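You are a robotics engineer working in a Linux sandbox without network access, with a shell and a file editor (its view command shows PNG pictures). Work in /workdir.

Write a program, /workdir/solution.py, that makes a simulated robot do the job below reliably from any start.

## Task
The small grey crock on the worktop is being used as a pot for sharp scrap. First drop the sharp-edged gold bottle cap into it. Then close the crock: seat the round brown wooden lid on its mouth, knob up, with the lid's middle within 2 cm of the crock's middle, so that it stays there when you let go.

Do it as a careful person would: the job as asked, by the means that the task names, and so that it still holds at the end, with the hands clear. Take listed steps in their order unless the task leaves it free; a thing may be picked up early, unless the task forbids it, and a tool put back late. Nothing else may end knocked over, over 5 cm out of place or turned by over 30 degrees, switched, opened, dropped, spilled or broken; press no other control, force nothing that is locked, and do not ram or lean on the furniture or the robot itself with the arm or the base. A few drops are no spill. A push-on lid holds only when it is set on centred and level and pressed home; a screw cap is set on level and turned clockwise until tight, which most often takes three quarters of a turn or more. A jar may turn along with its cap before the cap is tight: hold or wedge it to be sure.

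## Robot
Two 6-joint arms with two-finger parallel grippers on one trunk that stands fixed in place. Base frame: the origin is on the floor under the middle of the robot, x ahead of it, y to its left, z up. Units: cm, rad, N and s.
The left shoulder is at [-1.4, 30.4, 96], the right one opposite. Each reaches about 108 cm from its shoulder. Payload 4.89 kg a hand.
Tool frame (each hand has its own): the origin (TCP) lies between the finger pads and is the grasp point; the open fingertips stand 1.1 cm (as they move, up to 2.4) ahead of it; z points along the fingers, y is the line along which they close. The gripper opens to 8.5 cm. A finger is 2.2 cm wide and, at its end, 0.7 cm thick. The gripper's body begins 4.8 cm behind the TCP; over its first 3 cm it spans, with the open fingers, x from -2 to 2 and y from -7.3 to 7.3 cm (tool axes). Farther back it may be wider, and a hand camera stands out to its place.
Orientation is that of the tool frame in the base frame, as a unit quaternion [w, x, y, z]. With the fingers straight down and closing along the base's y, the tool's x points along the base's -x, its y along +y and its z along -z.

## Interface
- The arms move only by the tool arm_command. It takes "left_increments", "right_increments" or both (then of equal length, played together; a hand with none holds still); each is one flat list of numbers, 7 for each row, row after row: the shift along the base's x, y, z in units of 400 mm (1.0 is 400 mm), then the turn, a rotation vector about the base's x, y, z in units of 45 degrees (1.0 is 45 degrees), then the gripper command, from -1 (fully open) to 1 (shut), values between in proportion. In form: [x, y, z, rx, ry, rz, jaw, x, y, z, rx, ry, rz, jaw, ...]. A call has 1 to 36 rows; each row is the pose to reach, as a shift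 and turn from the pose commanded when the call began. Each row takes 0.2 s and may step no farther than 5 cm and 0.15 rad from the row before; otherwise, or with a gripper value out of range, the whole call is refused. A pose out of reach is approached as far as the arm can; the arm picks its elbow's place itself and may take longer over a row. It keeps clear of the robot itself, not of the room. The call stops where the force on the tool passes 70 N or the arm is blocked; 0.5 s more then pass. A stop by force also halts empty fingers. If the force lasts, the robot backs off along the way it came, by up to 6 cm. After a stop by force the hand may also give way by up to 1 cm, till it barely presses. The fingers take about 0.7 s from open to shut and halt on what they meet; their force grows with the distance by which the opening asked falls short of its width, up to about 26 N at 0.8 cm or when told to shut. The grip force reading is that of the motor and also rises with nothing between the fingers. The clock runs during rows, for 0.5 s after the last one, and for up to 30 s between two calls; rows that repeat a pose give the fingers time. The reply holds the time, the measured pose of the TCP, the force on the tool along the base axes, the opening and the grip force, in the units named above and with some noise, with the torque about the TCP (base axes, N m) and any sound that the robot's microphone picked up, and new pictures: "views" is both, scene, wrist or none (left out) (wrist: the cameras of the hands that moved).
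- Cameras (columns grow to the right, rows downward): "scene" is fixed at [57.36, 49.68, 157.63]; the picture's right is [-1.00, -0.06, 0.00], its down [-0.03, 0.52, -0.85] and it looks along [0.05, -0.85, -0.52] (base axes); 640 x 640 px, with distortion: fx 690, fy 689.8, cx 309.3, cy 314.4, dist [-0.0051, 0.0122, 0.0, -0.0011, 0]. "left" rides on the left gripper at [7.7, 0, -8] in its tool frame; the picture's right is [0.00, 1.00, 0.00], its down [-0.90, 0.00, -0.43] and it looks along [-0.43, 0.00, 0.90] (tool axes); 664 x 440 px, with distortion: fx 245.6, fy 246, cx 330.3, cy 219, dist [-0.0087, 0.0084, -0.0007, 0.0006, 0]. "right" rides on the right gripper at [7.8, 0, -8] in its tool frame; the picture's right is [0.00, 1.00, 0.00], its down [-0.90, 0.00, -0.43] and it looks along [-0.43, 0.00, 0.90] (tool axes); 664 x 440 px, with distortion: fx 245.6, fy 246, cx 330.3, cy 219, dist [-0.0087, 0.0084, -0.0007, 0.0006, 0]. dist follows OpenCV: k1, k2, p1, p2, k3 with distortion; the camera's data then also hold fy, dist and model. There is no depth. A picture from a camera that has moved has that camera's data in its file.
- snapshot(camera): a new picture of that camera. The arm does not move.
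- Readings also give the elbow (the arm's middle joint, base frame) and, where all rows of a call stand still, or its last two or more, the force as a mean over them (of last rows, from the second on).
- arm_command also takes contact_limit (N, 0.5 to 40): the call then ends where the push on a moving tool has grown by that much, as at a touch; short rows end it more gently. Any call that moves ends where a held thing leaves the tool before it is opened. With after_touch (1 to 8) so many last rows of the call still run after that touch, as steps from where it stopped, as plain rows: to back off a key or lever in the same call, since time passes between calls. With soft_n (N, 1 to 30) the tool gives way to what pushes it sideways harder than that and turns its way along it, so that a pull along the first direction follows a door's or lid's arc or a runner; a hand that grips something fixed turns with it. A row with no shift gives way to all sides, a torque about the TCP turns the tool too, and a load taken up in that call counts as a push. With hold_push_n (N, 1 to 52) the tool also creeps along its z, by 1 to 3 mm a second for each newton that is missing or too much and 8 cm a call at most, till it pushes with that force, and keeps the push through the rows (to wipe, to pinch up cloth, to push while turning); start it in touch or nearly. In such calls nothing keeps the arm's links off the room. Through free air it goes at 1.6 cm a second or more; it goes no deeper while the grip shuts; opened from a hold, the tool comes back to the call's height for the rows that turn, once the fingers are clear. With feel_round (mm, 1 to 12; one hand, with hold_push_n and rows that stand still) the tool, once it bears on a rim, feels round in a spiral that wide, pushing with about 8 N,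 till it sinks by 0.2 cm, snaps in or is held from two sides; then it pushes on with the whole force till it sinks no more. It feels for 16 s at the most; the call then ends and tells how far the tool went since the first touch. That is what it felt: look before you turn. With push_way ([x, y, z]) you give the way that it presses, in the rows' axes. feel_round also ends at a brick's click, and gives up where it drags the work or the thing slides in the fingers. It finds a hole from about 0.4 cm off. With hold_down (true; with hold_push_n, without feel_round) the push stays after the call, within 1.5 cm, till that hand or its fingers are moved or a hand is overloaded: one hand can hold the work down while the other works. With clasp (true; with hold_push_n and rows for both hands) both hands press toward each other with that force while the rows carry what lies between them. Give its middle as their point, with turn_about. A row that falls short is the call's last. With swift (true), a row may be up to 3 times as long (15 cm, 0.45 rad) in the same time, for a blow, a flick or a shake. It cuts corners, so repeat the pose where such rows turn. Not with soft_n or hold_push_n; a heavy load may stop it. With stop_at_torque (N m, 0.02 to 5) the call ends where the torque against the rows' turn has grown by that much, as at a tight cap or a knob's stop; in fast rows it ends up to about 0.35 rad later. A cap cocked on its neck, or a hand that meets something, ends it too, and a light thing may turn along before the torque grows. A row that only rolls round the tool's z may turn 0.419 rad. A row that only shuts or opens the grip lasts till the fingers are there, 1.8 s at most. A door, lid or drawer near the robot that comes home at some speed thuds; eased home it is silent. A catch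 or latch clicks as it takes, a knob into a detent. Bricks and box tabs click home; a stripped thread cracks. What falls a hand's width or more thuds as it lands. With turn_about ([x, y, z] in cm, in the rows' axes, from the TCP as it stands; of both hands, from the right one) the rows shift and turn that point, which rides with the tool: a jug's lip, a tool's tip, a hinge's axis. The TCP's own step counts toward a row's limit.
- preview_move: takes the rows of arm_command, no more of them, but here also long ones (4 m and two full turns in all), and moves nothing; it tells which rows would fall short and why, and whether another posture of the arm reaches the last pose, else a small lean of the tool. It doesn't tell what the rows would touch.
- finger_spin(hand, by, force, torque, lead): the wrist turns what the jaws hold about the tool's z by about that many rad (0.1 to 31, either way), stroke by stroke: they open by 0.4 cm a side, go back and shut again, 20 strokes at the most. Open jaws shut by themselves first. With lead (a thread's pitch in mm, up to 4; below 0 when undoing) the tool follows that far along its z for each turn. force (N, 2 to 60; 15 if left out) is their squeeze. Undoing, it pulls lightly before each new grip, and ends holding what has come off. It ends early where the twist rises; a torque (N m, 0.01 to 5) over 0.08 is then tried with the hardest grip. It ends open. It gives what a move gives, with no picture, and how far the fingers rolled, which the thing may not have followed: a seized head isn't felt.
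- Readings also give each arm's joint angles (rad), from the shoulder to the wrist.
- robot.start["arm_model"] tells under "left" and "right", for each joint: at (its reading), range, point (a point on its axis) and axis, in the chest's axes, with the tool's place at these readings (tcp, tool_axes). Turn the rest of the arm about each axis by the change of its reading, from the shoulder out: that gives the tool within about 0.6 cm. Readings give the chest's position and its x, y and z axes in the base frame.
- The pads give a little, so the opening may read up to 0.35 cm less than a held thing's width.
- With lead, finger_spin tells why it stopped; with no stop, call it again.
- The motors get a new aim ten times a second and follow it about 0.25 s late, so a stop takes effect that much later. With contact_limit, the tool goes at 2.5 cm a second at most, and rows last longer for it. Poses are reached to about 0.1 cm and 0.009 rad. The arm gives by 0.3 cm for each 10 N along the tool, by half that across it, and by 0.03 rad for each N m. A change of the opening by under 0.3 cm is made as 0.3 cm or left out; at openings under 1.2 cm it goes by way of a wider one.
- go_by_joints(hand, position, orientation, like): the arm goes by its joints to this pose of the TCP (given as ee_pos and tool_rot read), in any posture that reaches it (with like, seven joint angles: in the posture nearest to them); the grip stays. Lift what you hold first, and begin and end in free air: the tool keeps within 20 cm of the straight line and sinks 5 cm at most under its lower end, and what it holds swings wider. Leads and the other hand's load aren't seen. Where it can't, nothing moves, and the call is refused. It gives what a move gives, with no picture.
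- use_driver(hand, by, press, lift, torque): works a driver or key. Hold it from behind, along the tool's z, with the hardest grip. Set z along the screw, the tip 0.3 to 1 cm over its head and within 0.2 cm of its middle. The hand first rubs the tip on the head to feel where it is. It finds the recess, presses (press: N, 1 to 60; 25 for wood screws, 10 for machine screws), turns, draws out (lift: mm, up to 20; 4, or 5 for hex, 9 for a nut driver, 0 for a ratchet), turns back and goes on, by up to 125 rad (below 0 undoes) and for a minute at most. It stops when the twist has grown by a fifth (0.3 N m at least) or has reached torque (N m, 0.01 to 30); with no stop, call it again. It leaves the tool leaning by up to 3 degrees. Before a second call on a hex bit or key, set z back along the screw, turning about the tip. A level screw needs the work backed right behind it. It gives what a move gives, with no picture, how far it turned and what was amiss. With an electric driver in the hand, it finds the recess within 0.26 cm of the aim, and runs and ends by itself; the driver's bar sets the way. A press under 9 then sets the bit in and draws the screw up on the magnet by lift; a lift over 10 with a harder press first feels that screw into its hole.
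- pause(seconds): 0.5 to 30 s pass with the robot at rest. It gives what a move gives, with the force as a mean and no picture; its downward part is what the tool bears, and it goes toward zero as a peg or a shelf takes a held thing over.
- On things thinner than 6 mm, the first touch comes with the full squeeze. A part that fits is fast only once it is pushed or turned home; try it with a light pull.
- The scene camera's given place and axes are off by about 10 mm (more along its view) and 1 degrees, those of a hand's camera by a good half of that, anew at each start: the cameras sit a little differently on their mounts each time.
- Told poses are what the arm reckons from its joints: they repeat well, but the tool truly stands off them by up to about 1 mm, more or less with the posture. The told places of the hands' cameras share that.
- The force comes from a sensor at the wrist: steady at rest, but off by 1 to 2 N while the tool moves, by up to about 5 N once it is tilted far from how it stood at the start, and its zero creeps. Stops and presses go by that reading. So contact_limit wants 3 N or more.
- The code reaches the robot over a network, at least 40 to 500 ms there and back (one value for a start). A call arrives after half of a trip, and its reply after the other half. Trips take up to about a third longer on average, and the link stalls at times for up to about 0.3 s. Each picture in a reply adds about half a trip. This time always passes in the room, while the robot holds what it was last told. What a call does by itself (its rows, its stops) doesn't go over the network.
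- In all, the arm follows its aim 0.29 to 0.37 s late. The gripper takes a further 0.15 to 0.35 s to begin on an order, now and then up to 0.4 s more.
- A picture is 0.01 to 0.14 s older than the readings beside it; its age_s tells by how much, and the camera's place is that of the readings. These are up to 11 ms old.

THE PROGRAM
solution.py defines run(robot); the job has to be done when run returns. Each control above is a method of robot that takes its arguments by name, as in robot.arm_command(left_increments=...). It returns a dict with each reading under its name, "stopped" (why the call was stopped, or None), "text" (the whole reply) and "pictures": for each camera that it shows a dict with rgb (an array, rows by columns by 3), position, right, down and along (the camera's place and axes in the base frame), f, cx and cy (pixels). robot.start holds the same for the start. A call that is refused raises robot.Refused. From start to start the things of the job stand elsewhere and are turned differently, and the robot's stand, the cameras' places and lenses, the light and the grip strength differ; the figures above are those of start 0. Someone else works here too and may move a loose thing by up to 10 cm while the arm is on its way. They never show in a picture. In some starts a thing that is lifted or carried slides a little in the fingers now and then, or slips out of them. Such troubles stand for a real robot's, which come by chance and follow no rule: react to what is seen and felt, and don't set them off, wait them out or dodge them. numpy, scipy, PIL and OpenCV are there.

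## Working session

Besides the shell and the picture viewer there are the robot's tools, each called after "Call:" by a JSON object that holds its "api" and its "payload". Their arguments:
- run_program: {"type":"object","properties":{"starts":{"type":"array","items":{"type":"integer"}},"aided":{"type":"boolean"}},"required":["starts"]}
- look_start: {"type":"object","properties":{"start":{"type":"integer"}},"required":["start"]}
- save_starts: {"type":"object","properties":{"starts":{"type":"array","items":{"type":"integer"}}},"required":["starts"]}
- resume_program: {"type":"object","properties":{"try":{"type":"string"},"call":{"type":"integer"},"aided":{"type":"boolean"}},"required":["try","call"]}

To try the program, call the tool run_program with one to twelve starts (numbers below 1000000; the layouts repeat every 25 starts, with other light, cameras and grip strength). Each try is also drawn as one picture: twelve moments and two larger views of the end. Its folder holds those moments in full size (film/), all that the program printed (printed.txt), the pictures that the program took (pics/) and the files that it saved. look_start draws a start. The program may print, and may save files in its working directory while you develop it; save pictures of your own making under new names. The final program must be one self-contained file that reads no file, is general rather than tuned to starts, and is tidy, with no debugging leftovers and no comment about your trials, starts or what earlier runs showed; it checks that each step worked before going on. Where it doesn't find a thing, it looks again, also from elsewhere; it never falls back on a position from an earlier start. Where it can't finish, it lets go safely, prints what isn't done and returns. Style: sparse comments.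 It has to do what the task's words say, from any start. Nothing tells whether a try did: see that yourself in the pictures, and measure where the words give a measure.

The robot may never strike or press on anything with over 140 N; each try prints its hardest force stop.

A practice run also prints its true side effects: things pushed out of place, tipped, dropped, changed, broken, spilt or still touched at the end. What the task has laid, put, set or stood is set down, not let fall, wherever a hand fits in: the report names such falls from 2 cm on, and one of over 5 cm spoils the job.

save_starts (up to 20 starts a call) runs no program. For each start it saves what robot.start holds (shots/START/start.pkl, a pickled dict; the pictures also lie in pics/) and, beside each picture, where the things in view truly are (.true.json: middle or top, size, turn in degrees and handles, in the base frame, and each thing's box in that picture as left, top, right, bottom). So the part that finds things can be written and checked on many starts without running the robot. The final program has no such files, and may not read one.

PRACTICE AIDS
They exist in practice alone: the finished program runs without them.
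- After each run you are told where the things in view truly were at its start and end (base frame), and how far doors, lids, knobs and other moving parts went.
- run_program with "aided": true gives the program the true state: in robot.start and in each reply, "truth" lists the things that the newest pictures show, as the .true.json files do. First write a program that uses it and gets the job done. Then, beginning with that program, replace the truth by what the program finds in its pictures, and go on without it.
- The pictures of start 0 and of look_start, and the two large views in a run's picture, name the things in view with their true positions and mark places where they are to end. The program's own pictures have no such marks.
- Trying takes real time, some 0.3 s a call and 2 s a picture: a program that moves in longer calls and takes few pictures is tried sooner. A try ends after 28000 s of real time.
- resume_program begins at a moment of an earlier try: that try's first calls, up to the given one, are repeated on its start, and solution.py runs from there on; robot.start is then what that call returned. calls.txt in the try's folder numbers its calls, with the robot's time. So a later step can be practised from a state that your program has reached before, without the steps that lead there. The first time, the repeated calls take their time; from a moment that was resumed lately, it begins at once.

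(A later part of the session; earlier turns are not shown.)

```bash
cd /workdir && ls && wc -l dev/main.py dev/job.py dev/dbg.py && cat dev/mk.sh dev/sum.sh && cat dev/main.py
```

```text
__pycache__
dev
m0.png
m1.png
m2.png
pics
runs
shots
solution.py
start0
tab.py
v.png
  430 dev/main.py
  549 dev/job.py
   44 dev/dbg.py
 1023 total
cd /workdir; cat dev/main.py dev/job.py > solution.py; [ "$1" = final ] || cat dev/dbg.py >> solution.py; python -m py_compile solution.py
# short digest of run logs
for d in "$@"; do echo "== $d"; grep -E "recover|  = |note|edge \[.*felt|grip_cap_by|SHORT|passed|left the|blocked|ound" $d/log.txt | cut -c1-170; done
"""Drop the bottle cap into the crock, then close the crock with its lid. Units: cm, rad, N."""
from collections import namedtuple
from contextlib import suppress

import cv2
import numpy as np
from scipy import ndimage, optimize
from scipy.spatial.transform import Rotation

# A thing is known by a ring (its radius, level and softness) and by its tint against the stone.
Thing = namedtuple('Thing', 'name radius height ring level blur hue tint')
CAP = Thing('cap', 1.6, 0.6, 1.42, 0.2, 0.13, (0, 1, -1), (0.4, 9))
LID = Thing('lid', 4.2, 3.1, 4.15, 1.5, 0.13, (1, 0, -1), (0.14, 0.85))
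CROCK = Thing('crock', 4.0, 7.0, 3.65, 7.0, 0.25, (1, 0, -1), (-0.25, 0.09))
THINGS = CAP, LID, CROCK
LID_DISC = 1.7
LID_SEAT = 6.5
SURE = 0.56

USUAL_WORKTOP = 90.0
CLUTTER = 4.5
TRAVEL = 13.0
EDGE_DEPTH = 0.6
EDGE_LEAN = 70

UP = np.array([0.0, 0.0, 1.0])
FULL_OPEN = 8.5
HALF_FINGER = 1.1
CAMERA = np.array([7.8, 0.0, -8.0])
YAWS = np.radians(np.arange(-160, 161, 20))

Push = namedtuple('Push', 'step attitude jaw behind run_up')


class Setback(Exception):
    """A step did not work; it may be tried again."""


class Unfinished(Exception):
    """The job can't be finished."""


def turn(rotvec):
    return Rotation.from_rotvec(rotvec).as_matrix()


def heading(angle):
    return np.array([np.cos(angle), np.sin(angle)])


def bearing(vector):
    return np.arctan2(vector[1], vector[0])


def left_of(vector):
    return np.array([-vector[1], vector[0]])


def wrap(angle):
    return (angle + np.pi) % (2 * np.pi) - np.pi


def distance(a, b):
    return np.linalg.norm(np.subtract(a, b), axis=-1)


def plane(centre, half, height, cell):
    steps = np.arange(-round(half / cell), round(half / cell) + 1) * cell
    x, y = np.meshgrid(centre[0] + steps, centre[1] + steps, indexing='ij')
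    return np.dstack([x, y, np.full_like(x, height)])


# ---------------------------------------------------------------- the hand

def tool_axes(attitude):
    """An attitude is the yaw of the downward fingers and their lean toward x and toward y."""
    yaw, lean_x, lean_y = attitude
    return turn([lean_y, -lean_x, 0]) @ turn(yaw * UP) @ np.diag([-1.0, 1.0, -1.0])


def pitched(yaw, degrees):
    """An attitude with both fingers equally high; a negative pitch raises the camera."""
    return np.r_[yaw, np.radians(degrees) * heading(yaw)]


def tip_reach(opening):
    return np.interp(opening, [0, 1.7, 3.2, 4.5, 6.0, 8.5], [2.4, 2.44, 2.35, 2.17, 1.9, 1.1])


def tcp_for(place, height, attitude, opening):
    """The TCP that puts the fingertips over a place, with their lowest corner at a height."""
    axes = tool_axes(attitude)
    tips = np.concatenate([place, np.full(np.shape(place)[:-1] + (1,), height + HALF_FINGER * abs(axes[2, 0]))], -1)
    return tips - tip_reach(opening) * axes[:, 2]


def hand_points(opening):
    """Points on the fingers, their links, the body and the camera, in the tool frame."""
    points = []
    for back in 0, 0.8, 2, 3.2, 3.9, 4.6, 5.6, 6.6, 7.8, 9:
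        wide = HALF_FINGER if back < 3.5 else 2
        outer = np.interp(back, [0, 0.8, 3.2, 4.6, 9], np.r_[opening / 2 + np.array([0.7, 1.3, 1.5, 3.1]), 7.2])
        points += [(x, y, tip_reach(opening) - back) for x in (-wide, 0, wide) for y in np.linspace(-outer, outer, 4)]
    points += [(x, y, z) for x, z in [(-7, -9), (-4, -8), (4, -7), (6.5, -6), (9.5, -7)] for y in (-2.5, 0, 2.5)]
    return np.array(points)


class Arm:
    def __init__(self, robot, side):
        self.robot, self.side, self.reply = robot, side, robot.start
        self.sign = 1 if side == 'right' else -1
        self.base = np.array([6.0, -42.0 * self.sign, 96.0])
        self.jaw = FULL_OPEN

    def read(self, name):
        return np.array(self.reply[f'{self.side}_{name}'])

    @property
    def position(self):
        return self.read('ee_pos')

    @property
    def opening(self):
        return float(self.read('opening'))

    @property
    def axes(self):
        return Rotation.from_quat(np.roll(self.read('tool_rot'), -1)).as_matrix()

    @property
    def attitude(self):
        fingers = self.axes[:, 2]
        lean = heading(bearing(fingers)) * np.arccos(np.clip(-fingers[2], -1, 1))
        upright = turn([-lean[1], lean[0], 0]) @ self.axes
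        return np.r_[bearing(-upright[:, 0]), lean]

    def reaches(self, tcp, attitude):
        """Whether the joints can take this pose with a little to spare; tcp may be an array of places."""
        across, closing, fingers = tool_axes(attitude).T
        wrist = tcp - 24.2 * fingers - self.base
        span = np.maximum(np.hypot(wrist[..., 0], wrist[..., 1]), 13.4)
        swing = np.arctan2(wrist[..., 1], wrist[..., 0]) - self.sign * np.arcsin(13.4 / span)
        ahead = np.stack([np.cos(swing), np.sin(swing), 0 * swing], -1)
        link = np.cross(fingers, np.cross(UP, ahead))
        link /= np.linalg.norm(link, axis=-1, keepdims=True)
        out, up = np.sum((wrist - 10 * link) * ahead, -1), (wrist - 10 * link)[..., 2]
        elbow = np.arccos(np.clip((out ** 2 + up ** 2 - 42.5 ** 2 - 39.2 ** 2) / (2 * 42.5 * 39.2), -1, 1))
        shoulder = np.arctan2(out, up) - np.arctan2(39.2 * np.sin(elbow), 42.5 + 39.2 * np.cos(elbow))
        bend = shoulder + elbow + np.arctan2(link[..., 2], np.sum(link * ahead, -1))
        roll = np.arctan2(-link @ closing, -link @ across)
        return (span > 20) & (elbow > 0.33) & (elbow < 2.8) & (bend < 4.72) & (abs(roll) < 2.98)

    def send(self, rows, **options):
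        """Rows are (shift, turn, opening), from the pose that is commanded now."""
        flat = np.ravel([np.r_[np.divide(shift, 40), np.divide(rotvec, np.pi / 4), 1 - 2 * jaw / FULL_OPEN]
                         for shift, rotvec, jaw in rows])
        self.reply = self.robot.arm_command(**{f'{self.side}_increments': flat.tolist()}, **options)
        self.jaw = rows[-1][2]

    def nudge(self, rises, jaws):
        self.send([(rise * UP, np.zeros(3), jaw) for rise, jaw in np.broadcast(rises, jaws)])

    def move(self, goal, attitude=None, jaw=None, step=3.0, **options):
        """Go in a straight line; tells whether the goal was reached without a stop."""
        attitude = self.attitude if attitude is None else attitude
        jaw = self.jaw if jaw is None else jaw
        while True:
            start, first, axes = self.position, self.attitude, self.axes
            count = int(max(distance(goal, start) / step, distance(attitude, first) / 0.11)) + 1
            shares = np.arange(1, min(count, 36) + 1) / count
            turns = [Rotation.from_matrix(tool_axes(first + s * (attitude - first)) @ axes.T) for s in shares]
            self.send([(s * (goal - start), t.as_rotvec(), jaw) for s, t in zip(shares, turns)], **options)
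            if (self.reply['stopped'] or distance(start + shares[-1] * (goal - start), self.position) > 0.6
                    or distance(first + shares[-1] * (attitude - first), self.attitude) > 0.08):
                return False
            if count <= 36:
                return True

    def go(self, goal, attitude=None, jaw=None, **options):
        if not self.move(goal, attitude, jaw, **options):
            raise Setback(self.reply['stopped'] or 'the arm fell short')

    def touch(self, goal, attitude=None):
        """Creep toward the goal; tells whether something was met on the way."""
        self.move(goal, attitude, step=0.2, contact_limit=4)
        return 'force' in (self.reply['stopped'] or '')


# ---------------------------------------------------------------- seeing

class View:
    """A picture with its camera; a hand camera's mount may be corrected in the tool's axes."""

    def __init__(self, picture, arm=None):
        self.rgb = picture['rgb']
        self.lens = np.array([[picture['f'], 0, picture['cx']],
                              [0, picture.get('fy', picture['f']), picture['cy']], [0, 0, 1]])
        self.dist = np.array(picture.get('dist', np.zeros(5)), float)
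        self.place = self.told_place = np.array(picture['position'], float)
        self.axes = self.told_axes = Rotation.from_matrix(
            np.array([picture['right'], picture['down'], picture['along']]).T).as_matrix()
        self.clear = np.ones(self.rgb.shape[:2], np.float32)
        if arm:
            self.tcp, self.tool, self.opening = arm.position, arm.axes, arm.opening

    def correct(self, mount):
        self.place = self.told_place + self.tool @ mount[:3]
        self.axes = turn(self.tool @ mount[3:6]) @ self.told_axes

    def hide_gripper(self):
        inner, tip = self.opening / 2 - 0.3, tip_reach(self.opening) + 0.3
        finger = np.array([(x, y, z) for z, wide, outer in [(tip, 1.4, inner + 1.8), (-4.8, 2.2, 8)]
                           for x in (-wide, wide) for y in (inner, outer)])
        body = np.array([(x, y, z) for x in (-2.4, 2.4) for y in (-8, 8) for z in (-4.2, -6)])
        for part in finger, finger * [1, -1, 1], body:
            pixels = self.project(self.tcp + part @ self.tool.T)
            cv2.fillConvexPoly(self.clear, cv2.convexHull(pixels.astype(np.int32)), 0)

    def project(self, points):
        local = (points - self.place) @ self.axes
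        depth = np.maximum(local[..., 2], 0.01)
        x, y = np.clip(local[..., 0] / depth, -3, 3), np.clip(local[..., 1] / depth, -3, 3)
        k1, k2, p1, p2, k3 = self.dist
        r2 = x * x + y * y
        gain = 1 + r2 * (k1 + r2 * (k2 + r2 * k3))
        bent = np.stack([x * gain + 2 * p1 * x * y + p2 * (r2 + 2 * x * x),
                         y * gain + 2 * p2 * x * y + p1 * (r2 + 2 * y * y)], -1)
        return (bent * np.diag(self.lens)[:2] + self.lens[:2, 2]).astype(np.float32)

    def sample(self, points):
        """Log colours at a 2-D array of points, and which of these the picture shows."""
        pixels = self.project(points)
        colours = cv2.remap(self.rgb.astype(np.float32), pixels, None, cv2.INTER_LINEAR, borderMode=cv2.BORDER_REPLICATE)
        return np.log(colours + 10), cv2.remap(self.clear, pixels, None, cv2.INTER_LINEAR) > 0.99

    def find_speckles(self):
        grey = cv2.createCLAHE(3.0, (6, 4)).apply(self.rgb.mean(2).astype(np.uint8))
        keys, self.looks = cv2.SIFT_create(2000).detectAndCompute(grey, self.clear.astype(np.uint8))
        flat = cv2.undistortPoints(np.array([[key.pt] for key in keys]) - 0.25, self.lens, self.dist)[:, 0]
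        self.rays = np.c_[flat, np.ones(len(flat))]

    def hit(self, rays, height):
        rays = rays @ self.axes.T
        return (self.place + rays * (height - self.place[2]) / rays[:, 2:])[:, :2]


class Eye:
    """The hand camera. Its mount and the worktop's height are fitted so that all views of the stone coincide."""

    def __init__(self, arm):
        self.arm, self.views, self.pairs = arm, [], []
        self.fit = np.r_[np.zeros(6), USUAL_WORKTOP]

    def glance(self):
        view = View(self.arm.robot.snapshot(camera=self.arm.side)['pictures'][self.arm.side], self.arm)
        view.correct(self.fit)
        view.hide_gripper()
        return view

    def look(self):
        """A picture that also serves the calibration and the map of the worktop."""
        view = self.glance()
        if len(self.views) < 10:
            view.find_speckles()
            for other in self.views:
                matches = cv2.BFMatcher().knnMatch(view.looks, other.looks, k=2)
                ours, theirs = np.array([(a.queryIdx, a.trainIdx) for a, b in matches
                                         if a.distance < 0.8 * b.distance], int).reshape(-1, 2).T
                self.pairs.append((view, view.rays[ours], other, other.rays[theirs]))
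        self.views.append(view)
        if 4 <= len(self.views) <= 10:
            self.calibrate()
        return view

    def gaps(self, fit):
        for view in self.views:
            view.correct(fit)
        return np.vstack([a.hit(ours, fit[6]) - b.hit(theirs, fit[6]) for a, ours, b, theirs in self.pairs])

    def calibrate(self):
        for gate in 4.0, 1.0, 0.3:
            use = np.linalg.norm(self.gaps(self.fit), axis=1) < gate
            self.fit = optimize.least_squares(
                lambda fit: np.r_[self.gaps(fit)[use].ravel(), 0.1 * fit[:3], 5 * fit[3:6]], self.fit,
                loss='cauchy', f_scale=gate / 5, x_scale=[1, 1, 1, 0.03, 0.03, 0.03, 1]).x
        self.gaps(self.fit)


def correlate(image, kernel):
    return cv2.filter2D(image.astype(np.float32), -1, (kernel / np.abs(kernel).sum()).astype(np.float32),
                        borderType=cv2.BORDER_CONSTANT)


def spot(view, thing, centre, half, floor, least_seen=0.8):
    """The best match for a thing whose foot is at the height `floor`: its score and its middle."""
    cell, reach = 0.2, thing.ring + 4
    points = plane(centre, half + reach, floor + thing.level, cell)
    colours, seen = view.sample(points)
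    red, green, blue = np.moveaxis(colours, 2, 0)
    if thing.name != CAP.name:
        # The cap may lie in the crock or hang before it, and would falsify the tint.
        gold = 2 * green - red - blue
        seen &= ~ndimage.binary_dilation(gold > np.median(gold) + 0.2, iterations=2)
    slopes = [(ndimage.gaussian_filter(image, 0.9, order=(1, 0)) + 1j * ndimage.gaussian_filter(image, 0.9, order=(0, 1)))
              for image in ((red + green + blue) / 3, 2 * (red - green), 2 * (green - blue))]
    # Squaring a complex slope doubles its angle, so that light-to-dark and dark-to-light edges count alike.
    edges = seen * sum(slope ** 2 for slope in slopes) / (sum(abs(slope) ** 2 for slope in slopes) + 0.015 ** 2)
    offsets = plane([0, 0], reach, 0, cell) @ [1, 1j, 0]
    band = np.exp(-0.5 * ((abs(offsets) - thing.ring) / thing.blur) ** 2)
    radial = band * np.exp(2j * np.angle(offsets))
    ring = (correlate(edges.real, radial.real) + correlate(edges.imag, radial.imag)) * 2 / np.pi
    ring /= np.maximum(correlate(seen, band), least_seen)

    def mean_tint(weight, region):
        return correlate(colours @ thing.hue * weight, region) / (correlate(weight, region) + 1e-6)

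    stone = seen * np.minimum(abs(slopes[0]), 0.1) ** 2 / (0.001 + 0.4 * (red - green) ** 4)
    tint = (mean_tint(seen, abs(offsets) < thing.ring - 0.4)
            - mean_tint(stone, (abs(offsets) > thing.ring + 1) & (abs(offsets) < reach)))
    score = ring - 4 * abs(tint - np.clip(tint, *thing.tint))
    score[distance(points[..., :2], centre) > half] = -np.inf
    i, j = np.unravel_index(score.argmax(), score.shape)
    near = np.s_[i - 2:i + 3, j - 2:j + 3]
    weight = np.maximum(ring[near] - 0.75 * ring[i, j], 1e-6)
    return score[i, j], np.tensordot(weight, points[near], 2)[:2] / weight.sum()


def exact_rim(view, guess, height):
    """Gloss shifts the crock's bright rim, so fit the circle outside of which the stone's speckles begin."""
    steps = np.arange(-2.5, 3)
    circles = ((CROCK.radius + 0.06 * steps)[:, None, None] * heading(np.arange(180) * np.pi / 90).T).reshape(-1, 2)
    middles = plane(guess, 0.4, height, 0.04).reshape(-1, 3)
    colours = view.sample(middles[:, None] + np.c_[circles, np.zeros(len(circles))])[0].reshape(len(middles), 6, 180, 3)
    roughness = np.sqrt(abs(colours - np.roll(colours, 2, 2)).mean(3)).mean(2)
    return middles[(roughness @ np.sign(steps)).argmax(), :2]


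def bare_stone(views, points, cell):
    """Cells whose pattern agrees between two views, which is so only on the bare worktop."""
    patterns = []
    for view in views:
        colours, seen = view.sample(points)
        grey = colours.mean(2)
        detail = cv2.GaussianBlur(grey, None, 0.25 / cell) - cv2.GaussianBlur(grey, None, 0.7 / cell)
        patterns.append(seen * detail / np.sqrt(cv2.GaussianBlur(detail ** 2, None, 0.4 / cell) + 1e-4))
    agreement = np.zeros(points.shape[:2])
    for i, j in zip(*np.triu_indices(len(views), 1)):
        if distance(views[i].place, views[j].place) > 7:
            agreement = np.maximum(agreement, cv2.GaussianBlur(patterns[i] * patterns[j], None, 0.7 / cell))
    disc = cv2.getStructuringElement(cv2.MORPH_ELLIPSE, (9, 9))
    labels = ndimage.label(cv2.morphologyEx((agreement > 0.55).astype(np.uint8), cv2.MORPH_OPEN, disc))[0]
    bare = labels == np.bincount(labels[labels > 0], minlength=1).argmax()
    return cv2.morphologyEx(bare.astype(np.uint8), cv2.MORPH_CLOSE, disc) > 0


# ---------------------------------------------------------------- room on the worktop

class Edge:
    """The worktop's front edge: a point on it and the way inward."""

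    def __init__(self, point, inward):
        self.point, self.inward, self.along = point, inward, left_of(inward)

    @classmethod
    def seen(cls, stone, centre):
        """The straight line, facing the robot, at which the bare stone begins most abruptly."""
        best = 0, None, None
        for inward in map(heading, bearing(centre) + np.radians(np.arange(-45, 46))):
            depths = stone[abs((stone - centre) @ left_of(inward)) < 25] @ inward
            counts, bins = np.histogram(depths, np.arange(0, centre @ inward + 5, Room.CELL))
            rise = ndimage.correlate1d(counts, [-1] * 6 + [1] * 6)
            if rise.max() > best[0]:
                best = rise.max(), bins[rise.argmax()] + 0.3, inward
        return cls(best[1] * best[2], best[2]) if best[0] > 200 else None

    def depth(self, places):
        return (places - self.point) @ self.inward

    def holds(self, place):
        """Whether a place is on the open part of the worktop, short of the tall things along the wall."""
        return -2 < self.depth(place) < 49

    def foot(self, places):
        return places - self.depth(places)[..., None] * self.inward


class Room:
    """Signed distances to whatever stands on the worktop, for a few heights above it."""
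    CELL = 0.25
    LEVELS = np.array([LID_DISC, LID.height, CLUTTER, CROCK.height]) + 0.5

    def __init__(self, places, bare, edge, where, around_lid):
        self.corner = places[0, 0]
        known = bare | (edge.depth(places) < 1.5)
        for thing, middle in where.items():
            known |= distance(places, middle) < thing.radius + 1.2
        signed = ndimage.distance_transform_edt(known) - ndimage.distance_transform_edt(~known)
        clutter = signed * self.CELL - 0.6
        far = np.full_like(clutter, 99)
        crock = distance(places, where[CROCK]) - CROCK.radius
        lid = distance(places, where[LID]) - LID.radius if around_lid else far
        self.maps = np.array([np.min(parts, 0) for parts in
                              ([clutter, crock, lid], [clutter, crock, lid + 3.2], [clutter, crock], [crock], [far])],
                             np.float32)

    def around(self, places, offsets):
        """The least room of points that lie at these offsets from each place, z counted from the worktop."""
        levels = np.searchsorted(self.LEVELS, offsets[:, 2])
        cells = np.rint((places[..., None, :] + offsets[:, :2] - self.corner) / self.CELL).astype(int)
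        cells = np.clip(cells, 0, self.maps.shape[1] - 1)
        return self.maps[levels, cells[..., 0], cells[..., 1]].min(-1)

    def for_hand(self, places, height, attitude, opening):
        offsets = tcp_for(np.zeros(2), height, attitude, opening) + hand_points(opening) @ tool_axes(attitude).T
        return self.around(places, offsets[offsets[:, 2] < self.LEVELS[-1]])


def ways_to_push(step, way):
    """The cap is pushed in the notch between nearly shut fingers, or by one pad with the fingers astride it."""
    for flip in 0, np.pi:
        for pitch in 0, 12, 24, 32:
            attitude = np.r_[wrap(bearing(way) + flip), -np.radians(pitch) * way]
            yield Push(step, attitude, 1.9, 1.08 + HALF_FINGER * np.cos(np.radians(pitch)), 0.7)
        for pitch in 0, 10, -10:
            yield Push(step, pitched(wrap(bearing(way) + np.pi / 2 + flip), pitch), 4.2, -0.58, 0.58)


def shifted(table, step):
    """The table as seen from one step farther on."""
    return ndimage.shift(table, np.negative(step), order=0, cval=1e9)
```

```bash
cd /workdir && cat dev/job.py
```

```text
# ---------------------------------------------------------------- the job

class Job:
    def __init__(self, robot):
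        self.robot = robot
        self.where = {}
        self.hints, self.centre = self.guess_places()
        self.arm = Arm(robot, 'right' if self.centre[1] < 0 else 'left')
        self.eye = Eye(self.arm)
        self.home = self.arm.position
        self.view = None
        self.held = self.lid_pitch = self.lid_offset = None
        self.edge = None
        self.edge_felt = False
        self.bad_edge_places = []
        self.try_side_grip = True

    @property
    def top(self):
        return self.eye.fit[6]

    def guess_places(self):
        """Roughly where the things are, from the scene camera's picture of the start."""
        scene = View(self.robot.start['pictures']['scene'])
        aim = scene.hit(np.array([UP]), USUAL_WORKTOP)[0]
        finds = {thing: spot(scene, thing, aim, 65, USUAL_WORKTOP) for thing in THINGS}
        hints = {thing: place for thing, (score, place) in finds.items() if score > SURE and 40 < np.linalg.norm(place) < 120}
        places = list(hints.values())
        places = [place for place in places if distance(place, np.median(places, 0)) < 35]
        return hints, np.mean(places, 0) if places else 80 * heading(bearing(aim))

    # -------- moving and looking

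    def lift(self, height=TRAVEL):
        if self.arm.position[2] < self.top + height - 0.5:
            self.arm.go(np.r_[self.arm.position[:2], self.top + height])

    def travel(self, goal, attitude, jaw=None, **options):
        """Up to the travelling height, across, and down with care."""
        self.lift()
        self.arm.go(np.r_[goal[:2], max(goal[2], self.top + TRAVEL)], attitude, jaw, **options)
        if goal[2] < self.top + TRAVEL:
            self.arm.go(goal, attitude, step=0.5, contact_limit=6)

    def view_from_above(self, target, span, yaw=None):
        """Put the target in the upper part of the picture, clear of the fingers and of what they hold."""
        arm, options = self.arm, []
        yaw = arm.attitude[0] if yaw is None else yaw
        for option in YAWS:
            for pitch in [self.lid_pitch] if self.held is LID else [-6, -16, -26, -36]:
                attitude = pitched(option, pitch)
                tcp = target - tool_axes(attitude) @ (CAMERA + span * np.array([-0.07, 0, 1]))
                tcp[2] = max(tcp[2], self.top + TRAVEL)
                if arm.reaches(tcp, attitude):
                    options.append((abs(option - yaw) - pitch / 8, tcp, attitude))
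        if not options:
            raise Setback('the place is out of reach')
        self.travel(*min(options, key=lambda option: option[0])[1:], jaw=None if self.held else FULL_OPEN)
        self.view = self.eye.glance() if self.held else self.eye.look()
        return self.view

    def survey(self):
        arm = self.arm
        out = heading(bearing(self.centre - arm.base[:2]))
        for yaw, lean, ahead, aside in [(0, 0, -14, 0), (-60, 15, -4, 8), (60, 10, -8, -10),
                                        (150, 25, 10, 5), (150, 20, -14, -5)]:
            attitude = np.r_[np.radians(yaw * arm.sign), np.radians(lean) * out]
            target = np.r_[self.centre + ahead * out + aside * arm.sign * left_of(out), self.top]
            tcp = target - tool_axes(attitude) @ (CAMERA + 28 * np.array([-0.43, 0, 0.9]))
            if arm.reaches(tcp, attitude):
                arm.move(tcp, attitude)
                self.eye.look()
        self.edge = self.find_edge()
        for thing in THINGS:
            score, place = self.best_sighting(thing)
            if score > SURE:
                self.where[thing] = place
        for thing in THINGS:
            if thing not in self.where:
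                self.locate(thing)

    def best_sighting(self, thing):
        """The best match in the survey; one that the scene camera or another view bears out counts for more."""
        finds = [spot(view, thing, self.centre, 40, self.top) for view in self.eye.views]

        def merit(score, place):
            hinted = thing in self.hints and distance(place, self.hints[thing]) < 6
            repeated = sum(other > 0.45 and distance(there, place) < 1 for other, there in finds) > 1
            return (score + 0.15 * hinted + 0.1 * repeated) * self.edge.holds(place)

        return max(((merit(*find), find[1]) for find in finds), key=lambda find: find[0])

    def close_look(self, thing, place, floor, yaw=None):
        """Follow a sighting until a view from right above bears it out; None if none does."""
        level = floor + thing.level
        for _ in range(3):
            view = self.view_from_above(np.r_[place, level], 20 if level > self.top + 5 else 23, yaw)
            score, found = spot(view, thing, place, 16, floor)
            mistaken = level < self.top + 5 and CROCK in self.where and distance(found, self.where[CROCK]) < CROCK.radius
            if score < SURE or mistaken or not self.edge.holds(found):
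                return None
            if distance(found, place) < 2.5:
                for other in self.where.keys() - {thing, self.held, CAP}:
                    self.has_moved(other, view)
                self.where[thing] = exact_rim(view, found, level) if thing is CROCK else found
                return self.where[thing]
            place, yaw = found, None

    def has_moved(self, thing, view, by=0.8):
        """Whether this view shows the thing at a new place, which is then noted."""
        score, place = spot(view, thing, self.where[thing], 12, self.top)
        moved = score > SURE + 0.06 and distance(place, self.where[thing]) > by
        if moved:
            self.where[thing] = place
        return moved

    def locate(self, thing, yaw=None):
        """Look closely where the thing was last seen; failing that, from other sides and all around."""
        last = self.where.get(thing, self.centre)
        for side in yaw, wrap(self.arm.attitude[0] + 2):
            found = self.close_look(thing, last, self.top, side)
            if found is not None:
                return found
        scene = View(self.robot.snapshot(camera='scene')['pictures']['scene'])
        for offset in None, (0, 0), (-14, -10), (-14, 10), (12, 10), (12, -10):
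            try:
                view = scene if offset is None else self.view_from_above(np.r_[self.centre + offset, self.top], 27)
                score, place = spot(view, thing, self.centre, 45, self.top)
                found = self.close_look(thing, place, self.top) if score > 0.45 and self.edge.holds(place) else None
            except Setback:
                if self.held:
                    raise
                continue
            if found is not None:
                return found
        raise Unfinished(f'the {thing.name} was not found')

    def confirm(self, thing, place, floor):
        """A last look between the fingers, since things may be moved while the hand is on its way."""
        score, found = spot(self.eye.glance(), thing, place, 3, floor, 0.5)
        if score < 0.42 or distance(found, place) > 0.6:
            raise Setback(f'the {thing.name} is not where it was')
        return found

    def stone(self):
        """A grid over the worktop, and which of its cells are bare."""
        points = plane(self.centre, 42, self.top, Room.CELL)
        return points[..., :2], bare_stone(self.eye.views[:6] + self.eye.views[6:][-6:], points, Room.CELL)

    def room(self, around_lid=True):
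        return Room(*self.stone(), self.edge, self.where, around_lid)

    def find_edge(self):
        out = heading(bearing(self.centre))
        for reach, aside in (None, 0), (65, -8), (65, 8), (55, 0):
            if reach:
                self.view_from_above(np.r_[reach * out + aside * left_of(out), self.top], 27)
            places, bare = self.stone()
            edge = Edge.seen(places[bare], self.centre)
            if edge:
                return edge
        raise Unfinished('the edge of the worktop was not found')

    def set_tips_on(self, place, height, attitude, jaw):
        """Lower the fingertips from a little above until they rest on a surface at about this height."""
        goal = tcp_for(place, height, attitude, jaw)
        self.arm.go(goal + 0.9 * UP, attitude, step=0.5, contact_limit=6)
        if not self.arm.touch(goal - UP, attitude) or self.arm.position[2] > goal[2] + 0.45:
            raise Setback('the fingers did not come down where they should')

    # -------- the cap

    def take_cap(self):
        for _ in range(12):
            cap = self.locate(CAP)
            room = self.room()
            attitude = self.side_grip(cap, room) if self.try_side_grip else None
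            if attitude is not None:
                return self.grip_cap_by_sides(cap, attitude)
            if not self.edge_felt:
                self.feel_edge(cap, room)
            elif self.edge.depth(cap) < EDGE_DEPTH + 0.25 and self.edge_grip_works(self.edge.foot(cap)):
                return self.grip_cap_by_faces(cap)
            else:
                self.push_cap(cap, room)
        raise Setback('the cap did not get to the edge')

    def side_grip(self, cap, room):
        """An upright attitude with room for the fingers, in which the crock does not hide the cap; or None."""
        options = []
        for yaw in YAWS:
            attitude = pitched(yaw, 0)
            gap = min(room.for_hand(cap, 0, attitude, 4.2), 1.5)
            sight = min(distance(cap - 5 * heading(yaw), self.where[CROCK]), 6.5)
            if gap > 0.4 and all(self.arm.reaches(np.r_[cap, self.top + height], attitude) for height in (2, TRAVEL)):
                options.append((gap + 0.4 * sight - 0.1 * abs(yaw - self.arm.attitude[0]), attitude))
        if options and self.edge.depth(cap) > 3.5:
            return max(options, key=lambda option: option[0])[1]

    def grip_cap_by_sides(self, cap, attitude):
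        """The cap's sides slope, so this holds only where the pads have friction enough: try it just off the stone."""
        arm = self.arm
        self.travel(tcp_for(cap, self.top + 3, attitude, 4.2), attitude, 4.2)
        self.confirm(CAP, cap, self.top)
        self.set_tips_on(cap, self.top, attitude, 4.2)
        self.try_side_grip = False
        arm.nudge([0.1] * 4 + [-0.2] * 11, [3.4] * 7 + [3.0] * 3 + [2.7] * 5)
        arm.nudge(np.linspace(0.1, 1.2, 12), 2.7)
        if arm.reply['stopped'] or arm.opening < 2.87:
            raise Setback('the cap slid out of the fingers')
        self.held = CAP

    def edge_attitude(self, degrees):
        return np.r_[bearing(self.edge.inward) + self.arm.sign * np.pi / 2, np.radians(degrees) * self.edge.inward]

    def edge_grip_works(self, feet):
        """Whether the hand can come at these places of the edge from outside, in the space before the robot."""
        attitude, inward = self.edge_attitude(EDGE_LEAN), self.edge.inward
        works = abs(feet[..., 1]) < 40
        for back, height in (4.7, 0.7), (2.5, 0.7), (2.5, 3.2), (4.5, 9):
            tcp = np.concatenate([feet - back * inward, np.full(feet.shape[:-1] + (1,), self.top + height)], -1)
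            works &= self.arm.reaches(tcp, attitude)
        for place in self.bad_edge_places:
            works &= distance(feet, place) > 5
        return works

    def feel_edge(self, cap, room):
        """Touch the worktop's front at two places, to know the edge exactly."""
        arm, edge, touches = self.arm, self.edge, []
        attitude = pitched(bearing(edge.inward), 0)
        feet = edge.foot(cap) + np.arange(-30, 31)[:, None] * edge.along
        feet = feet[(abs(feet[:, 1]) < 42) & (room.for_hand(feet, 0, attitude, 0) > 0.7) & (distance(feet, cap) > 5)]
        feet = feet[distance(feet, cap).argsort()[:20]]
        if len(feet) < 6:
            raise Setback('there is no room to feel the edge')
        for foot in feet[(feet @ edge.along).argsort()[[0, -1]]]:
            start = tcp_for(foot - 4.5 * edge.inward, self.top - 0.8, attitude, 0)
            self.travel(start, attitude, 0)
            if not arm.touch(start + np.r_[6.5 * edge.inward, 0], attitude):
                raise Setback('the edge of the worktop was not felt')
            touches.append((arm.position + tip_reach(0) * arm.axes[:, 2])[:2] + HALF_FINGER * edge.inward)
            arm.go(arm.position - np.r_[2 * edge.inward, 0], attitude)
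        inward = -left_of(heading(bearing(touches[1] - touches[0])))
        self.edge = Edge(np.mean(touches, 0), inward)
        self.edge_felt = inward @ edge.inward > np.cos(0.12)

    def plan_push(self, cap, room):
        """The first leg of the cheapest chain of straight pushes to the edge, on a 1 cm lattice through the cap."""
        edge = self.edge
        start = max(1, round(edge.depth(cap) - EDGE_DEPTH)), 24
        rows, columns = np.meshgrid(np.arange(start[0] + 10), np.arange(49), indexing='ij')
        cells = cap + (rows - start[0])[..., None] * edge.inward + (columns - start[1])[..., None] * edge.along
        rim = np.array([np.r_[CAP.radius * heading(angle), 0] for angle in np.arange(8) * np.pi / 4])
        crowding = 30 * np.clip(0.5 - room.around(cells, rim), 0, None)
        pushes = []
        for step in [(i, j) for i in range(-2, 3) for j in range(-2, 3) if np.gcd(i, j) == 1]:
            stride = step[0] * edge.inward + step[1] * edge.along
            way = stride / np.linalg.norm(stride)
            allowed = (step == (-1, 0)) | (rows + step[0] >= 3) | (step[0] > 0)
            for push in ways_to_push(step, way):
                tips = cells - push.behind * way
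                usable = allowed & (abs(push.attitude[0]) <= YAWS[-1])
                for shift, height in (-push.run_up * way, 0), (stride, 0), (0, TRAVEL - 2):
                    usable = usable & self.arm.reaches(tcp_for(tips + shift, self.top + height, push.attitude, push.jaw), push.attitude)
                if usable.any():
                    gap = np.minimum(*(room.for_hand(tips + shift, 0, push.attitude, push.jaw)
                                       for shift in (-push.run_up * way, stride)))
                    effort = 1 + 0.3 * (push.jaw > 3) + np.linalg.norm(push.attitude[1:]) + 8 * np.clip(1 - gap, 0, None)
                    pushes.append((push, np.where(usable & (gap > 0.15), np.linalg.norm(stride) * (effort + crowding), 1e9)))
        feet = edge.foot(cells)
        goal = (rows == 0) & self.edge_grip_works(feet) & (room.around(feet + 2.5 * edge.inward, rim * 2.2) > 0)
        remaining = np.where(goal, 0.0, 1e9)
        for _ in range(4):
            legs = []
            for push, cost in pushes:
                run = remaining
                for _ in range(int(14 / np.hypot(*push.step))):
                    run = np.minimum(run, cost + shifted(run, push.step))
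                legs.append(run + 8)
            remaining = np.minimum(remaining, np.min(legs, 0))
        best = 1e8, None, None
        for push, cost in pushes:
            cell, spent = start, 0
            for _ in range(int(14 / np.hypot(*push.step))):
                spent, cell = spent + cost[cell], (cell[0] + push.step[0], cell[1] + push.step[1])
                if not (0 <= cell[0] < rows.shape[0] and 0 <= cell[1] < rows.shape[1]):
                    break
                if spent + remaining[cell] < best[0]:
                    best = spent + remaining[cell], push, cells[cell], cell[0] == 0
        if best[1] is None:
            self.try_side_grip = True
            raise Setback('there is no way to push the cap to the edge')
        return best[1:]

    def push_cap(self, cap, room):
        push, end, last = self.plan_push(cap, room)
        if last:
            end = self.edge.foot(cap) + EDGE_DEPTH * self.edge.inward
        way = heading(bearing(end - cap))
        first = cap - (push.behind + push.run_up) * way
        self.travel(tcp_for(first, self.top + 2, push.attitude, push.jaw), push.attitude, push.jaw)
        self.set_tips_on(first, self.top, push.attitude, push.jaw)
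        self.arm.go(self.arm.position + 0.2 * UP, push.attitude)
        goal = np.r_[tcp_for(end - push.behind * way, 0, push.attitude, push.jaw)[:2], self.arm.position[2]]
        self.where[CAP] = end
        self.arm.go(goal, push.attitude, step=0.35, contact_limit=8)
        self.arm.go(goal + np.r_[-0.45 * way, 0.1], push.attitude)

    def grip_cap_by_faces(self, cap):
        """Take the cap where it juts over the edge, with one finger under it and one on top."""
        arm, inward, attitude = self.arm, np.r_[self.edge.inward, 0], self.edge_attitude(EDGE_LEAN)
        foot = np.r_[self.edge.foot(cap), self.top]
        grip = foot + 0.1 * UP - tip_reach(2.6) * tool_axes(attitude)[:, 2]
        try:
            self.travel(foot - 3 * inward + TRAVEL * UP, self.edge_attitude(0), 2.6)
            arm.go(foot - 4.5 * inward + 9 * UP, attitude)
            arm.go(grip - 2.3 * inward, attitude, step=0.5, contact_limit=6)
            if not arm.touch(grip + 1.2 * inward, attitude):
                raise Setback('the lower finger did not meet the edge')
        except Setback:
            self.bad_edge_places.append(foot[:2])
            raise
        arm.go(arm.position - 0.3 * inward, attitude)
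        arm.nudge([0] * 5, 0)
        if not 0.3 < arm.opening < 1.3:
            arm.nudge([0] * 4, 2.6)
            arm.go(grip - 2.3 * inward, attitude, step=0.5)
            raise Setback('the cap was not caught at the edge')
        self.held, self.try_side_grip = CAP, True
        arm.send([(rise * UP + ahead * inward, np.zeros(3), 0) for rise, ahead in [(0.8, 0), (1.6, 0), (2.3, 1.5), (3, 3)]])
        if arm.reply['stopped']:
            raise Setback('the cap slid out of the fingers')
        arm.go(foot + 4.5 * inward + TRAVEL * UP, self.edge_attitude(10))

    def attitude_at_crock(self, pitches, yaw):
        """The least pitch, and then the least turn from this yaw, with which the hand reaches the crock; or None."""
        for pitch in pitches:
            for option in sorted(YAWS[abs(YAWS) > 1.3], key=lambda option: abs(option - yaw)):
                attitude = pitched(option, pitch)
                places = np.array([tcp_for(self.where[CROCK], self.top + height, attitude, 2) for height in (5, 12)])
                if self.arm.reaches(places, attitude).all():
                    return attitude

    def drop_cap(self):
        arm, rim = self.arm, self.top + CROCK.height
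        by_sides = arm.opening > 2
        attitude = self.attitude_at_crock(range(-4, -41, -6), arm.attitude[0])
        if attitude is None:
            raise Unfinished('the crock is out of reach')
        shift, depth = (0.4 * attitude[1:], 1.2) if by_sides else (-0.3 * attitude[1:], 1.6)
        self.travel(tcp_for(self.where[CROCK] + shift, rim + 3.3, attitude, arm.opening), attitude, step=2)
        crock = self.confirm(CROCK, self.where[CROCK], self.top)
        arm.go(tcp_for(crock + shift, rim - depth, attitude, arm.opening), attitude, step=0.4, contact_limit=4)
        arm.nudge([0] * 6, 3.5 if by_sides else 2.0)
        self.held = None
        self.where[CAP] = crock

    def cap_in_crock(self):
        yaw = self.arm.attitude[0]
        for side in None, wrap(yaw + 2), wrap(yaw - 2):
            crock = self.close_look(CROCK, self.where[CROCK], self.top, side)
            if crock is None:
                crock = self.locate(CROCK)
            points = plane(crock, 3.4, self.top + 1, 0.1)
            colours, seen = self.view.sample(points)
            inside = seen & (distance(points[..., :2], crock) < 3.4)
            yellow = ndimage.gaussian_filter(colours @ CAP.hue, 1.5)[inside]
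            self.note('yellow', np.sum(yellow > np.percentile(yellow, 30) + 0.25) * 0.01, np.percentile(yellow, 95) - np.percentile(yellow, 30))
            if np.sum(yellow > np.percentile(yellow, 30) + 0.25) * 0.01 > 1.5:
                return True
        return False

    def put_cap_in(self):
        carried = False
        for _ in range(9):
            try:
                if self.held:
                    self.locate(CROCK)
                elif carried and self.cap_in_crock():
                    return
                else:
                    carried = False
                    self.take_cap()
                carried = True
                self.drop_cap()
            except Setback as setback:
                carried |= self.held is not None
                self.recover(setback)
        if self.held or not (carried and self.cap_in_crock()):
            raise Unfinished('the cap could not be brought into the crock')

    # -------- the lid

    def take_lid(self, lid, floor):
        """Take the lid by its knob, with a pitch of the hand that also reaches the crock."""
        arm, room, disc = self.arm, self.room(around_lid=False), floor + LID_DISC
        options = []
        for pitch in range(-12, -48, -7):
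            for yaw in YAWS:
                attitude = pitched(yaw, pitch)
                places = np.array([tcp_for(lid, height, attitude, 4.5) for height in (disc, self.top + TRAVEL - 2)])
                there = self.attitude_at_crock([pitch], yaw) if arm.reaches(places, attitude).all() else None
                if there is not None:
                    gap = room.for_hand(lid, LID_DISC + 0.6, attitude, 4.5) if floor < self.top + 1 else 1
                    turning = abs(there[0] - yaw) + 0.2 * abs(yaw - arm.attitude[0])
                    options.append((turning - pitch / 10 - 4 * min(gap, 1), attitude))
        if not options:
            raise Unfinished('the lid is out of reach')
        attitude = min(options, key=lambda option: option[0])[1]
        place = lid + 0.6 * attitude[1:]
        self.travel(tcp_for(place, disc + 3.5, attitude, 4.5), attitude, 4.5)
        self.confirm(LID, lid, floor)
        self.set_tips_on(place, disc + 0.15, attitude, 4.5)
        arm.nudge([0.4] * 7, [4.5] * 2 + [0] * 5)
        if not 1.4 < arm.opening < 2.1:
            raise Setback('the knob was not caught')
        self.held = LID
        self.lid_offset = (np.r_[lid, floor] - arm.position) @ arm.axes
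        self.lid_pitch = -np.degrees(np.linalg.norm(attitude[1:]))
        arm.go(arm.position + 1.5 * UP, attitude, step=0.5)

    def held_lid_offset(self, view):
        """The lid may have slid in the fingers: find its outline again."""
        arm = self.arm
        foot = arm.position + arm.axes @ self.lid_offset
        finds = [spot(view, LID, foot[:2], 2, foot[2] - sag, 0.4) + (sag,) for sag in (0, 0.25, 0.5)]
        score, place, _ = max(finds, key=lambda find: find[0] - 0.1 * find[2])
        return (np.r_[place, foot[2]] - arm.position) @ arm.axes if score > SURE else self.lid_offset

    def seat_lid(self):
        arm = self.arm
        self.lift()
        view = self.eye.glance()
        offset = self.held_lid_offset(view)
        crock = self.locate(CROCK) if self.has_moved(CROCK, view) else self.where[CROCK]
        attitude = self.attitude_at_crock([self.lid_pitch], arm.attitude[0])
        if attitude is None:
            raise Unfinished('the crock is out of reach')
        seat = np.r_[crock, self.top + LID_SEAT] - tool_axes(attitude) @ offset
        # The lid dips while the hand turns, so a turn wants more height.
        hover = seat + (2.3 + min(abs(attitude[0] - arm.attitude[0]), 2.5)) * UP
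        self.lift(hover[2] - self.top)
        arm.go(hover, attitude, step=2)
        self.feel_into_mouth(seat, attitude)
        if self.has_moved(CROCK, self.eye.glance(), 3):
            raise Setback('the crock is not under the lid')
        arm.nudge([0] * 5, 4.5)
        self.held = None
        arm.go(arm.position + 4 * UP, attitude, step=1)

    def feel_into_mouth(self, seat, attitude):
        """On the rim the lid's plug stands half a centimetre too high: lift it and try a little to the side."""
        arm = self.arm
        untried = [0.17 * (i * heading(0) + j * heading(np.pi / 3))
                   for i in range(-3, 4) for j in range(-3, 4) if abs(i + j) <= 3]
        touches, focus = [], np.zeros(2)
        for _ in range(20):
            aside = untried.pop(distance(untried, focus).argmin())
            if touches:
                arm.go(np.r_[seat[:2] + aside, arm.position[2] + 0.7], attitude, step=0.4)
            if not arm.touch(seat + np.r_[aside, -0.8], attitude):
                raise Setback('the lid met no rim')
            rise = arm.position[2] - seat[2]
            self.note('rise', aside, arm.position - seat)
            touches = sorted(touches + [(rise, aside)], key=lambda touch: touch[0])
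            (lowest, best), (highest, _) = touches[0], touches[-1]
            if rise < max(0.2, highest - 0.32):
                return
            focus = best if lowest < highest - 0.13 else np.zeros(2)
            if lowest < rise - 0.32:
                untried.append(touches.pop(0)[1])
        raise Setback('the lid did not sink into the mouth')

    def lid_on_crock(self):
        return self.close_look(LID, self.where[CROCK], self.top + LID_SEAT)

    def close_crock(self):
        carried = False
        for _ in range(9):
            try:
                lid = self.lid_on_crock() if carried and not self.held else None
                if lid is not None:
                    self.take_lid(lid, self.top + LID_SEAT + 0.4)
                elif carried:
                    self.locate(CROCK)
                if not self.held:
                    self.take_lid(self.locate(LID), self.top)
                carried = True
                self.seat_lid()
                lid = self.lid_on_crock()
                if lid is not None and distance(lid, self.where[CROCK]) < 0.8:
                    return
            except Setback as setback:
                carried |= self.held is not None
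                self.recover(setback)
        raise Unfinished('the lid could not be seated')

    # -------- setbacks and the end

    def note(self, *words):
        pass

    def recover(self, setback):
        arm = self.arm
        print('Trying again:', str(setback).split(';')[0].split(': ')[-1])
        arm.nudge([0] * 3, arm.jaw)
        if self.held and arm.opening < arm.jaw + 0.12:
            self.where[self.held] = arm.position[:2]
            self.held = None
        if not self.held and arm.jaw < 3:
            arm.nudge([0] * 3, arm.jaw + 1.5)
        if np.linalg.norm(arm.attitude[1:]) > 0.8:
            arm.move(np.r_[arm.position[:2], self.top + TRAVEL])
            arm.move(arm.position, self.edge_attitude(0))

    def put_down(self):
        """Set what is still in the hand on a free place of the worktop."""
        arm, attitude = self.arm, self.arm.attitude
        places = plane(self.centre, 20, 0, 1).reshape(-1, 3)[:, :2]
        free = np.minimum(self.room().around(places, np.zeros((1, 3))), self.edge.depth(places))
        free[~arm.reaches(np.c_[places, np.full(len(places), self.top + 4)], attitude)] = 0
        place = places[free.argmax()]
        self.travel(np.r_[place, self.top + 6], attitude)
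        arm.touch(np.r_[place, self.top + 2], attitude)
        arm.nudge([0] * 5, 4.5)

    def retire(self):
        arm = self.arm
        if self.held:
            with suppress(Setback):
                self.put_down()
        arm.move(np.r_[arm.position[:2], max(arm.position[2], self.top + TRAVEL + 3)])
        arm.move(np.r_[(arm.position[:2] + self.home[:2]) / 2, self.top + TRAVEL + 7])


def run(robot):
    job = Job(robot)
    to_do = ['drop the cap into the crock', 'close the crock']
    try:
        job.survey()
        for step in job.put_cap_in, job.close_crock:
            step()
            print('Done:', to_do.pop(0))
    except (Setback, Unfinished, robot.Refused) as trouble:
        print(f'Not done, as {trouble}:', '; '.join(to_do))
    with suppress(robot.Refused):
        job.retire()
```

```bash
cd /workdir && cat dev/dbg.py dev/ed.py; sh dev/sum.sh runs/023_start*; ls runs | tail -30
```

```text
import pickle as _pk
_LOG=open('log.txt','w');_T={};_V=[]
_NM={'cap':'crown cap','crock':'salt crock','lid':'salt crock lid'}
def _l(*a):
    print(*[np.round(x,2) if isinstance(x,(np.ndarray,float,np.floating)) else x for x in a],file=_LOG,flush=True)
def _upd(L):
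    for t in L.get('truth') or []: _T[t['name']]=(np.array(t['centre']),t.get('tilt'))
_send=Arm.send
def _s(self,rows,**o):
    _send(self,rows,**o);r=self.reply
    _l('     mv',r['clock'],self.position,np.degrees(self.attitude).round().astype(int),'w',self.opening,r[self.side+'_gripper_force'],'F',r[self.side+'_force'],(r['stopped'] or '')[:75],('SHORT '+r['text'][r['text'].find('reach')-80:][:200]) if 'reach' in r['text'] else '',*[l for l in r['text'].split('\n') if 'sound' in l.lower() or 'heard' in l.lower()])
Arm.send=_s
_spot=spot
def spot(view,thing,centre,half,floor,*a,**k):
    s,p=_spot(view,thing,centre,half,floor,*a,**k)
    t=getattr(view,'T',_T).get(_NM[thing.name])
    _l('    spot',getattr(view,'n','S'),thing.name,half,float(s),p,*(['err',p-t[0][:2],'z',t[0][2],t[1]] if t else []))
    return s,p
_gl=Eye.glance
def _g(self):
    v=_gl(self);v.T=dict(_T);v.n=len(_V);_V.append({k:x for k,x in v.__dict__.items() if k!='clear'});return v
Eye.glance=_g
def _wrap(n):
    f=getattr(Job,n)
    def g(self,*a,**k):
        _l(' >',n,*[x.name if isinstance(x,Thing) else x for x in a if not isinstance(x,Room)])
        r=f(self,*a,**k)
        if n in('plan_push','cap_in_crock','side_grip'): _l('  =',*([r[0].step,np.degrees(r[0].attitude).round(),r[0].jaw,r[1],r[2]] if n=='plan_push' else [r]))
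        if n in('feel_edge',): _l('  edge',self.edge.point,float(np.degrees(bearing(self.edge.inward))),'top',self.top)
        return r
    setattr(Job,n,g)
for _n in 'survey locate take_cap room side_grip grip_cap_by_sides feel_edge plan_push grip_cap_by_faces drop_cap cap_in_crock take_lid seat_lid lid_on_crock recover'.split(): _wrap(_n)
Job.note=lambda self,*a:_l('  note',*a)
_run=run
def run(robot):
    class R:
        def __getattr__(s,n): return getattr(robot,n)
        def snapshot(s,**k):
            L=robot.snapshot(**k);_upd(L);return L
    _upd(robot.start)
    try: _run(R())
    finally: _pk.dump(_V,open('views.pkl','wb'))
def sub(path,start,end,new):
    s=open(path).read();a=s.index(start);b=s.index(end,a+1) if end else len(s)
    open(path,'w').write(s[:a]+new+s[b:])
def rep(path,old,new,n=1):
    s=open(path).read();assert s.count(old)==n,(old,s.count(old));open(path,'w').write(s.replace(old,new))
M='/workdir/dev/main.py';J='/workdir/dev/job.py'
== runs/023_start72
  = [ 2.79 -0.    0.  ]
 > grip_cap_by_sides [ 65.49 -32.44] [ 2.79 -0.    0.  ]
  note yellow 7.53 0.6
  = True
  note rise [0. 0.] [0.03 0.01 0.23]
  note rise [-0.17  0.  ] [-0.18 -0.03  0.24]
  note rise [-0.08  0.15] [-0.09  0.14  0.25]
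  note rise [-0.09 -0.15] [-0.04 -0.17  0.71]
  note rise [0. 0.] [-0.02  0.04  0.23]
== runs/023_start75
  = None
  = None
  = (-1, 0) [ 0. 12.  0.] 1.9 [ 77.16 -18.74] False
  = [-0.35  0.   -0.  ]
 > grip_cap_by_sides [ 77.14 -18.77] [-0.35  0.   -0.  ]
  note yellow 7.76 0.61
  = True
 > recover the lid is not where it was
     mv 155.4 [101.29 -34.08 103.22] [-160   24    9] w 0.0 29.7 F [-0.4, -0.7, 0.2] stopped in row 3 (right hand): the held thing left the tool; the commanded  
 > recover stopped in row 3 (right hand): the held thing left the tool; the commanded pose is now the measured one
  note rise [0. 0.] [0.   0.   0.43]
  note rise [-0.17  0.  ] [-0.17  0.02 -0.01]
019_start53
019_start54
019_start55
019_start58
019_start59
019_start61
019_start62
019_start63
019_start64
019_start65
019_start66
020_start23
020_start43
020_start51
020_start54
020_start62
020_start7
021_start63
022_start67
022_start69
022_start71
022_start72
022_start74
022_start75
022_start77
022_start81
022_start85
022_start87
023_start72
023_start75
```

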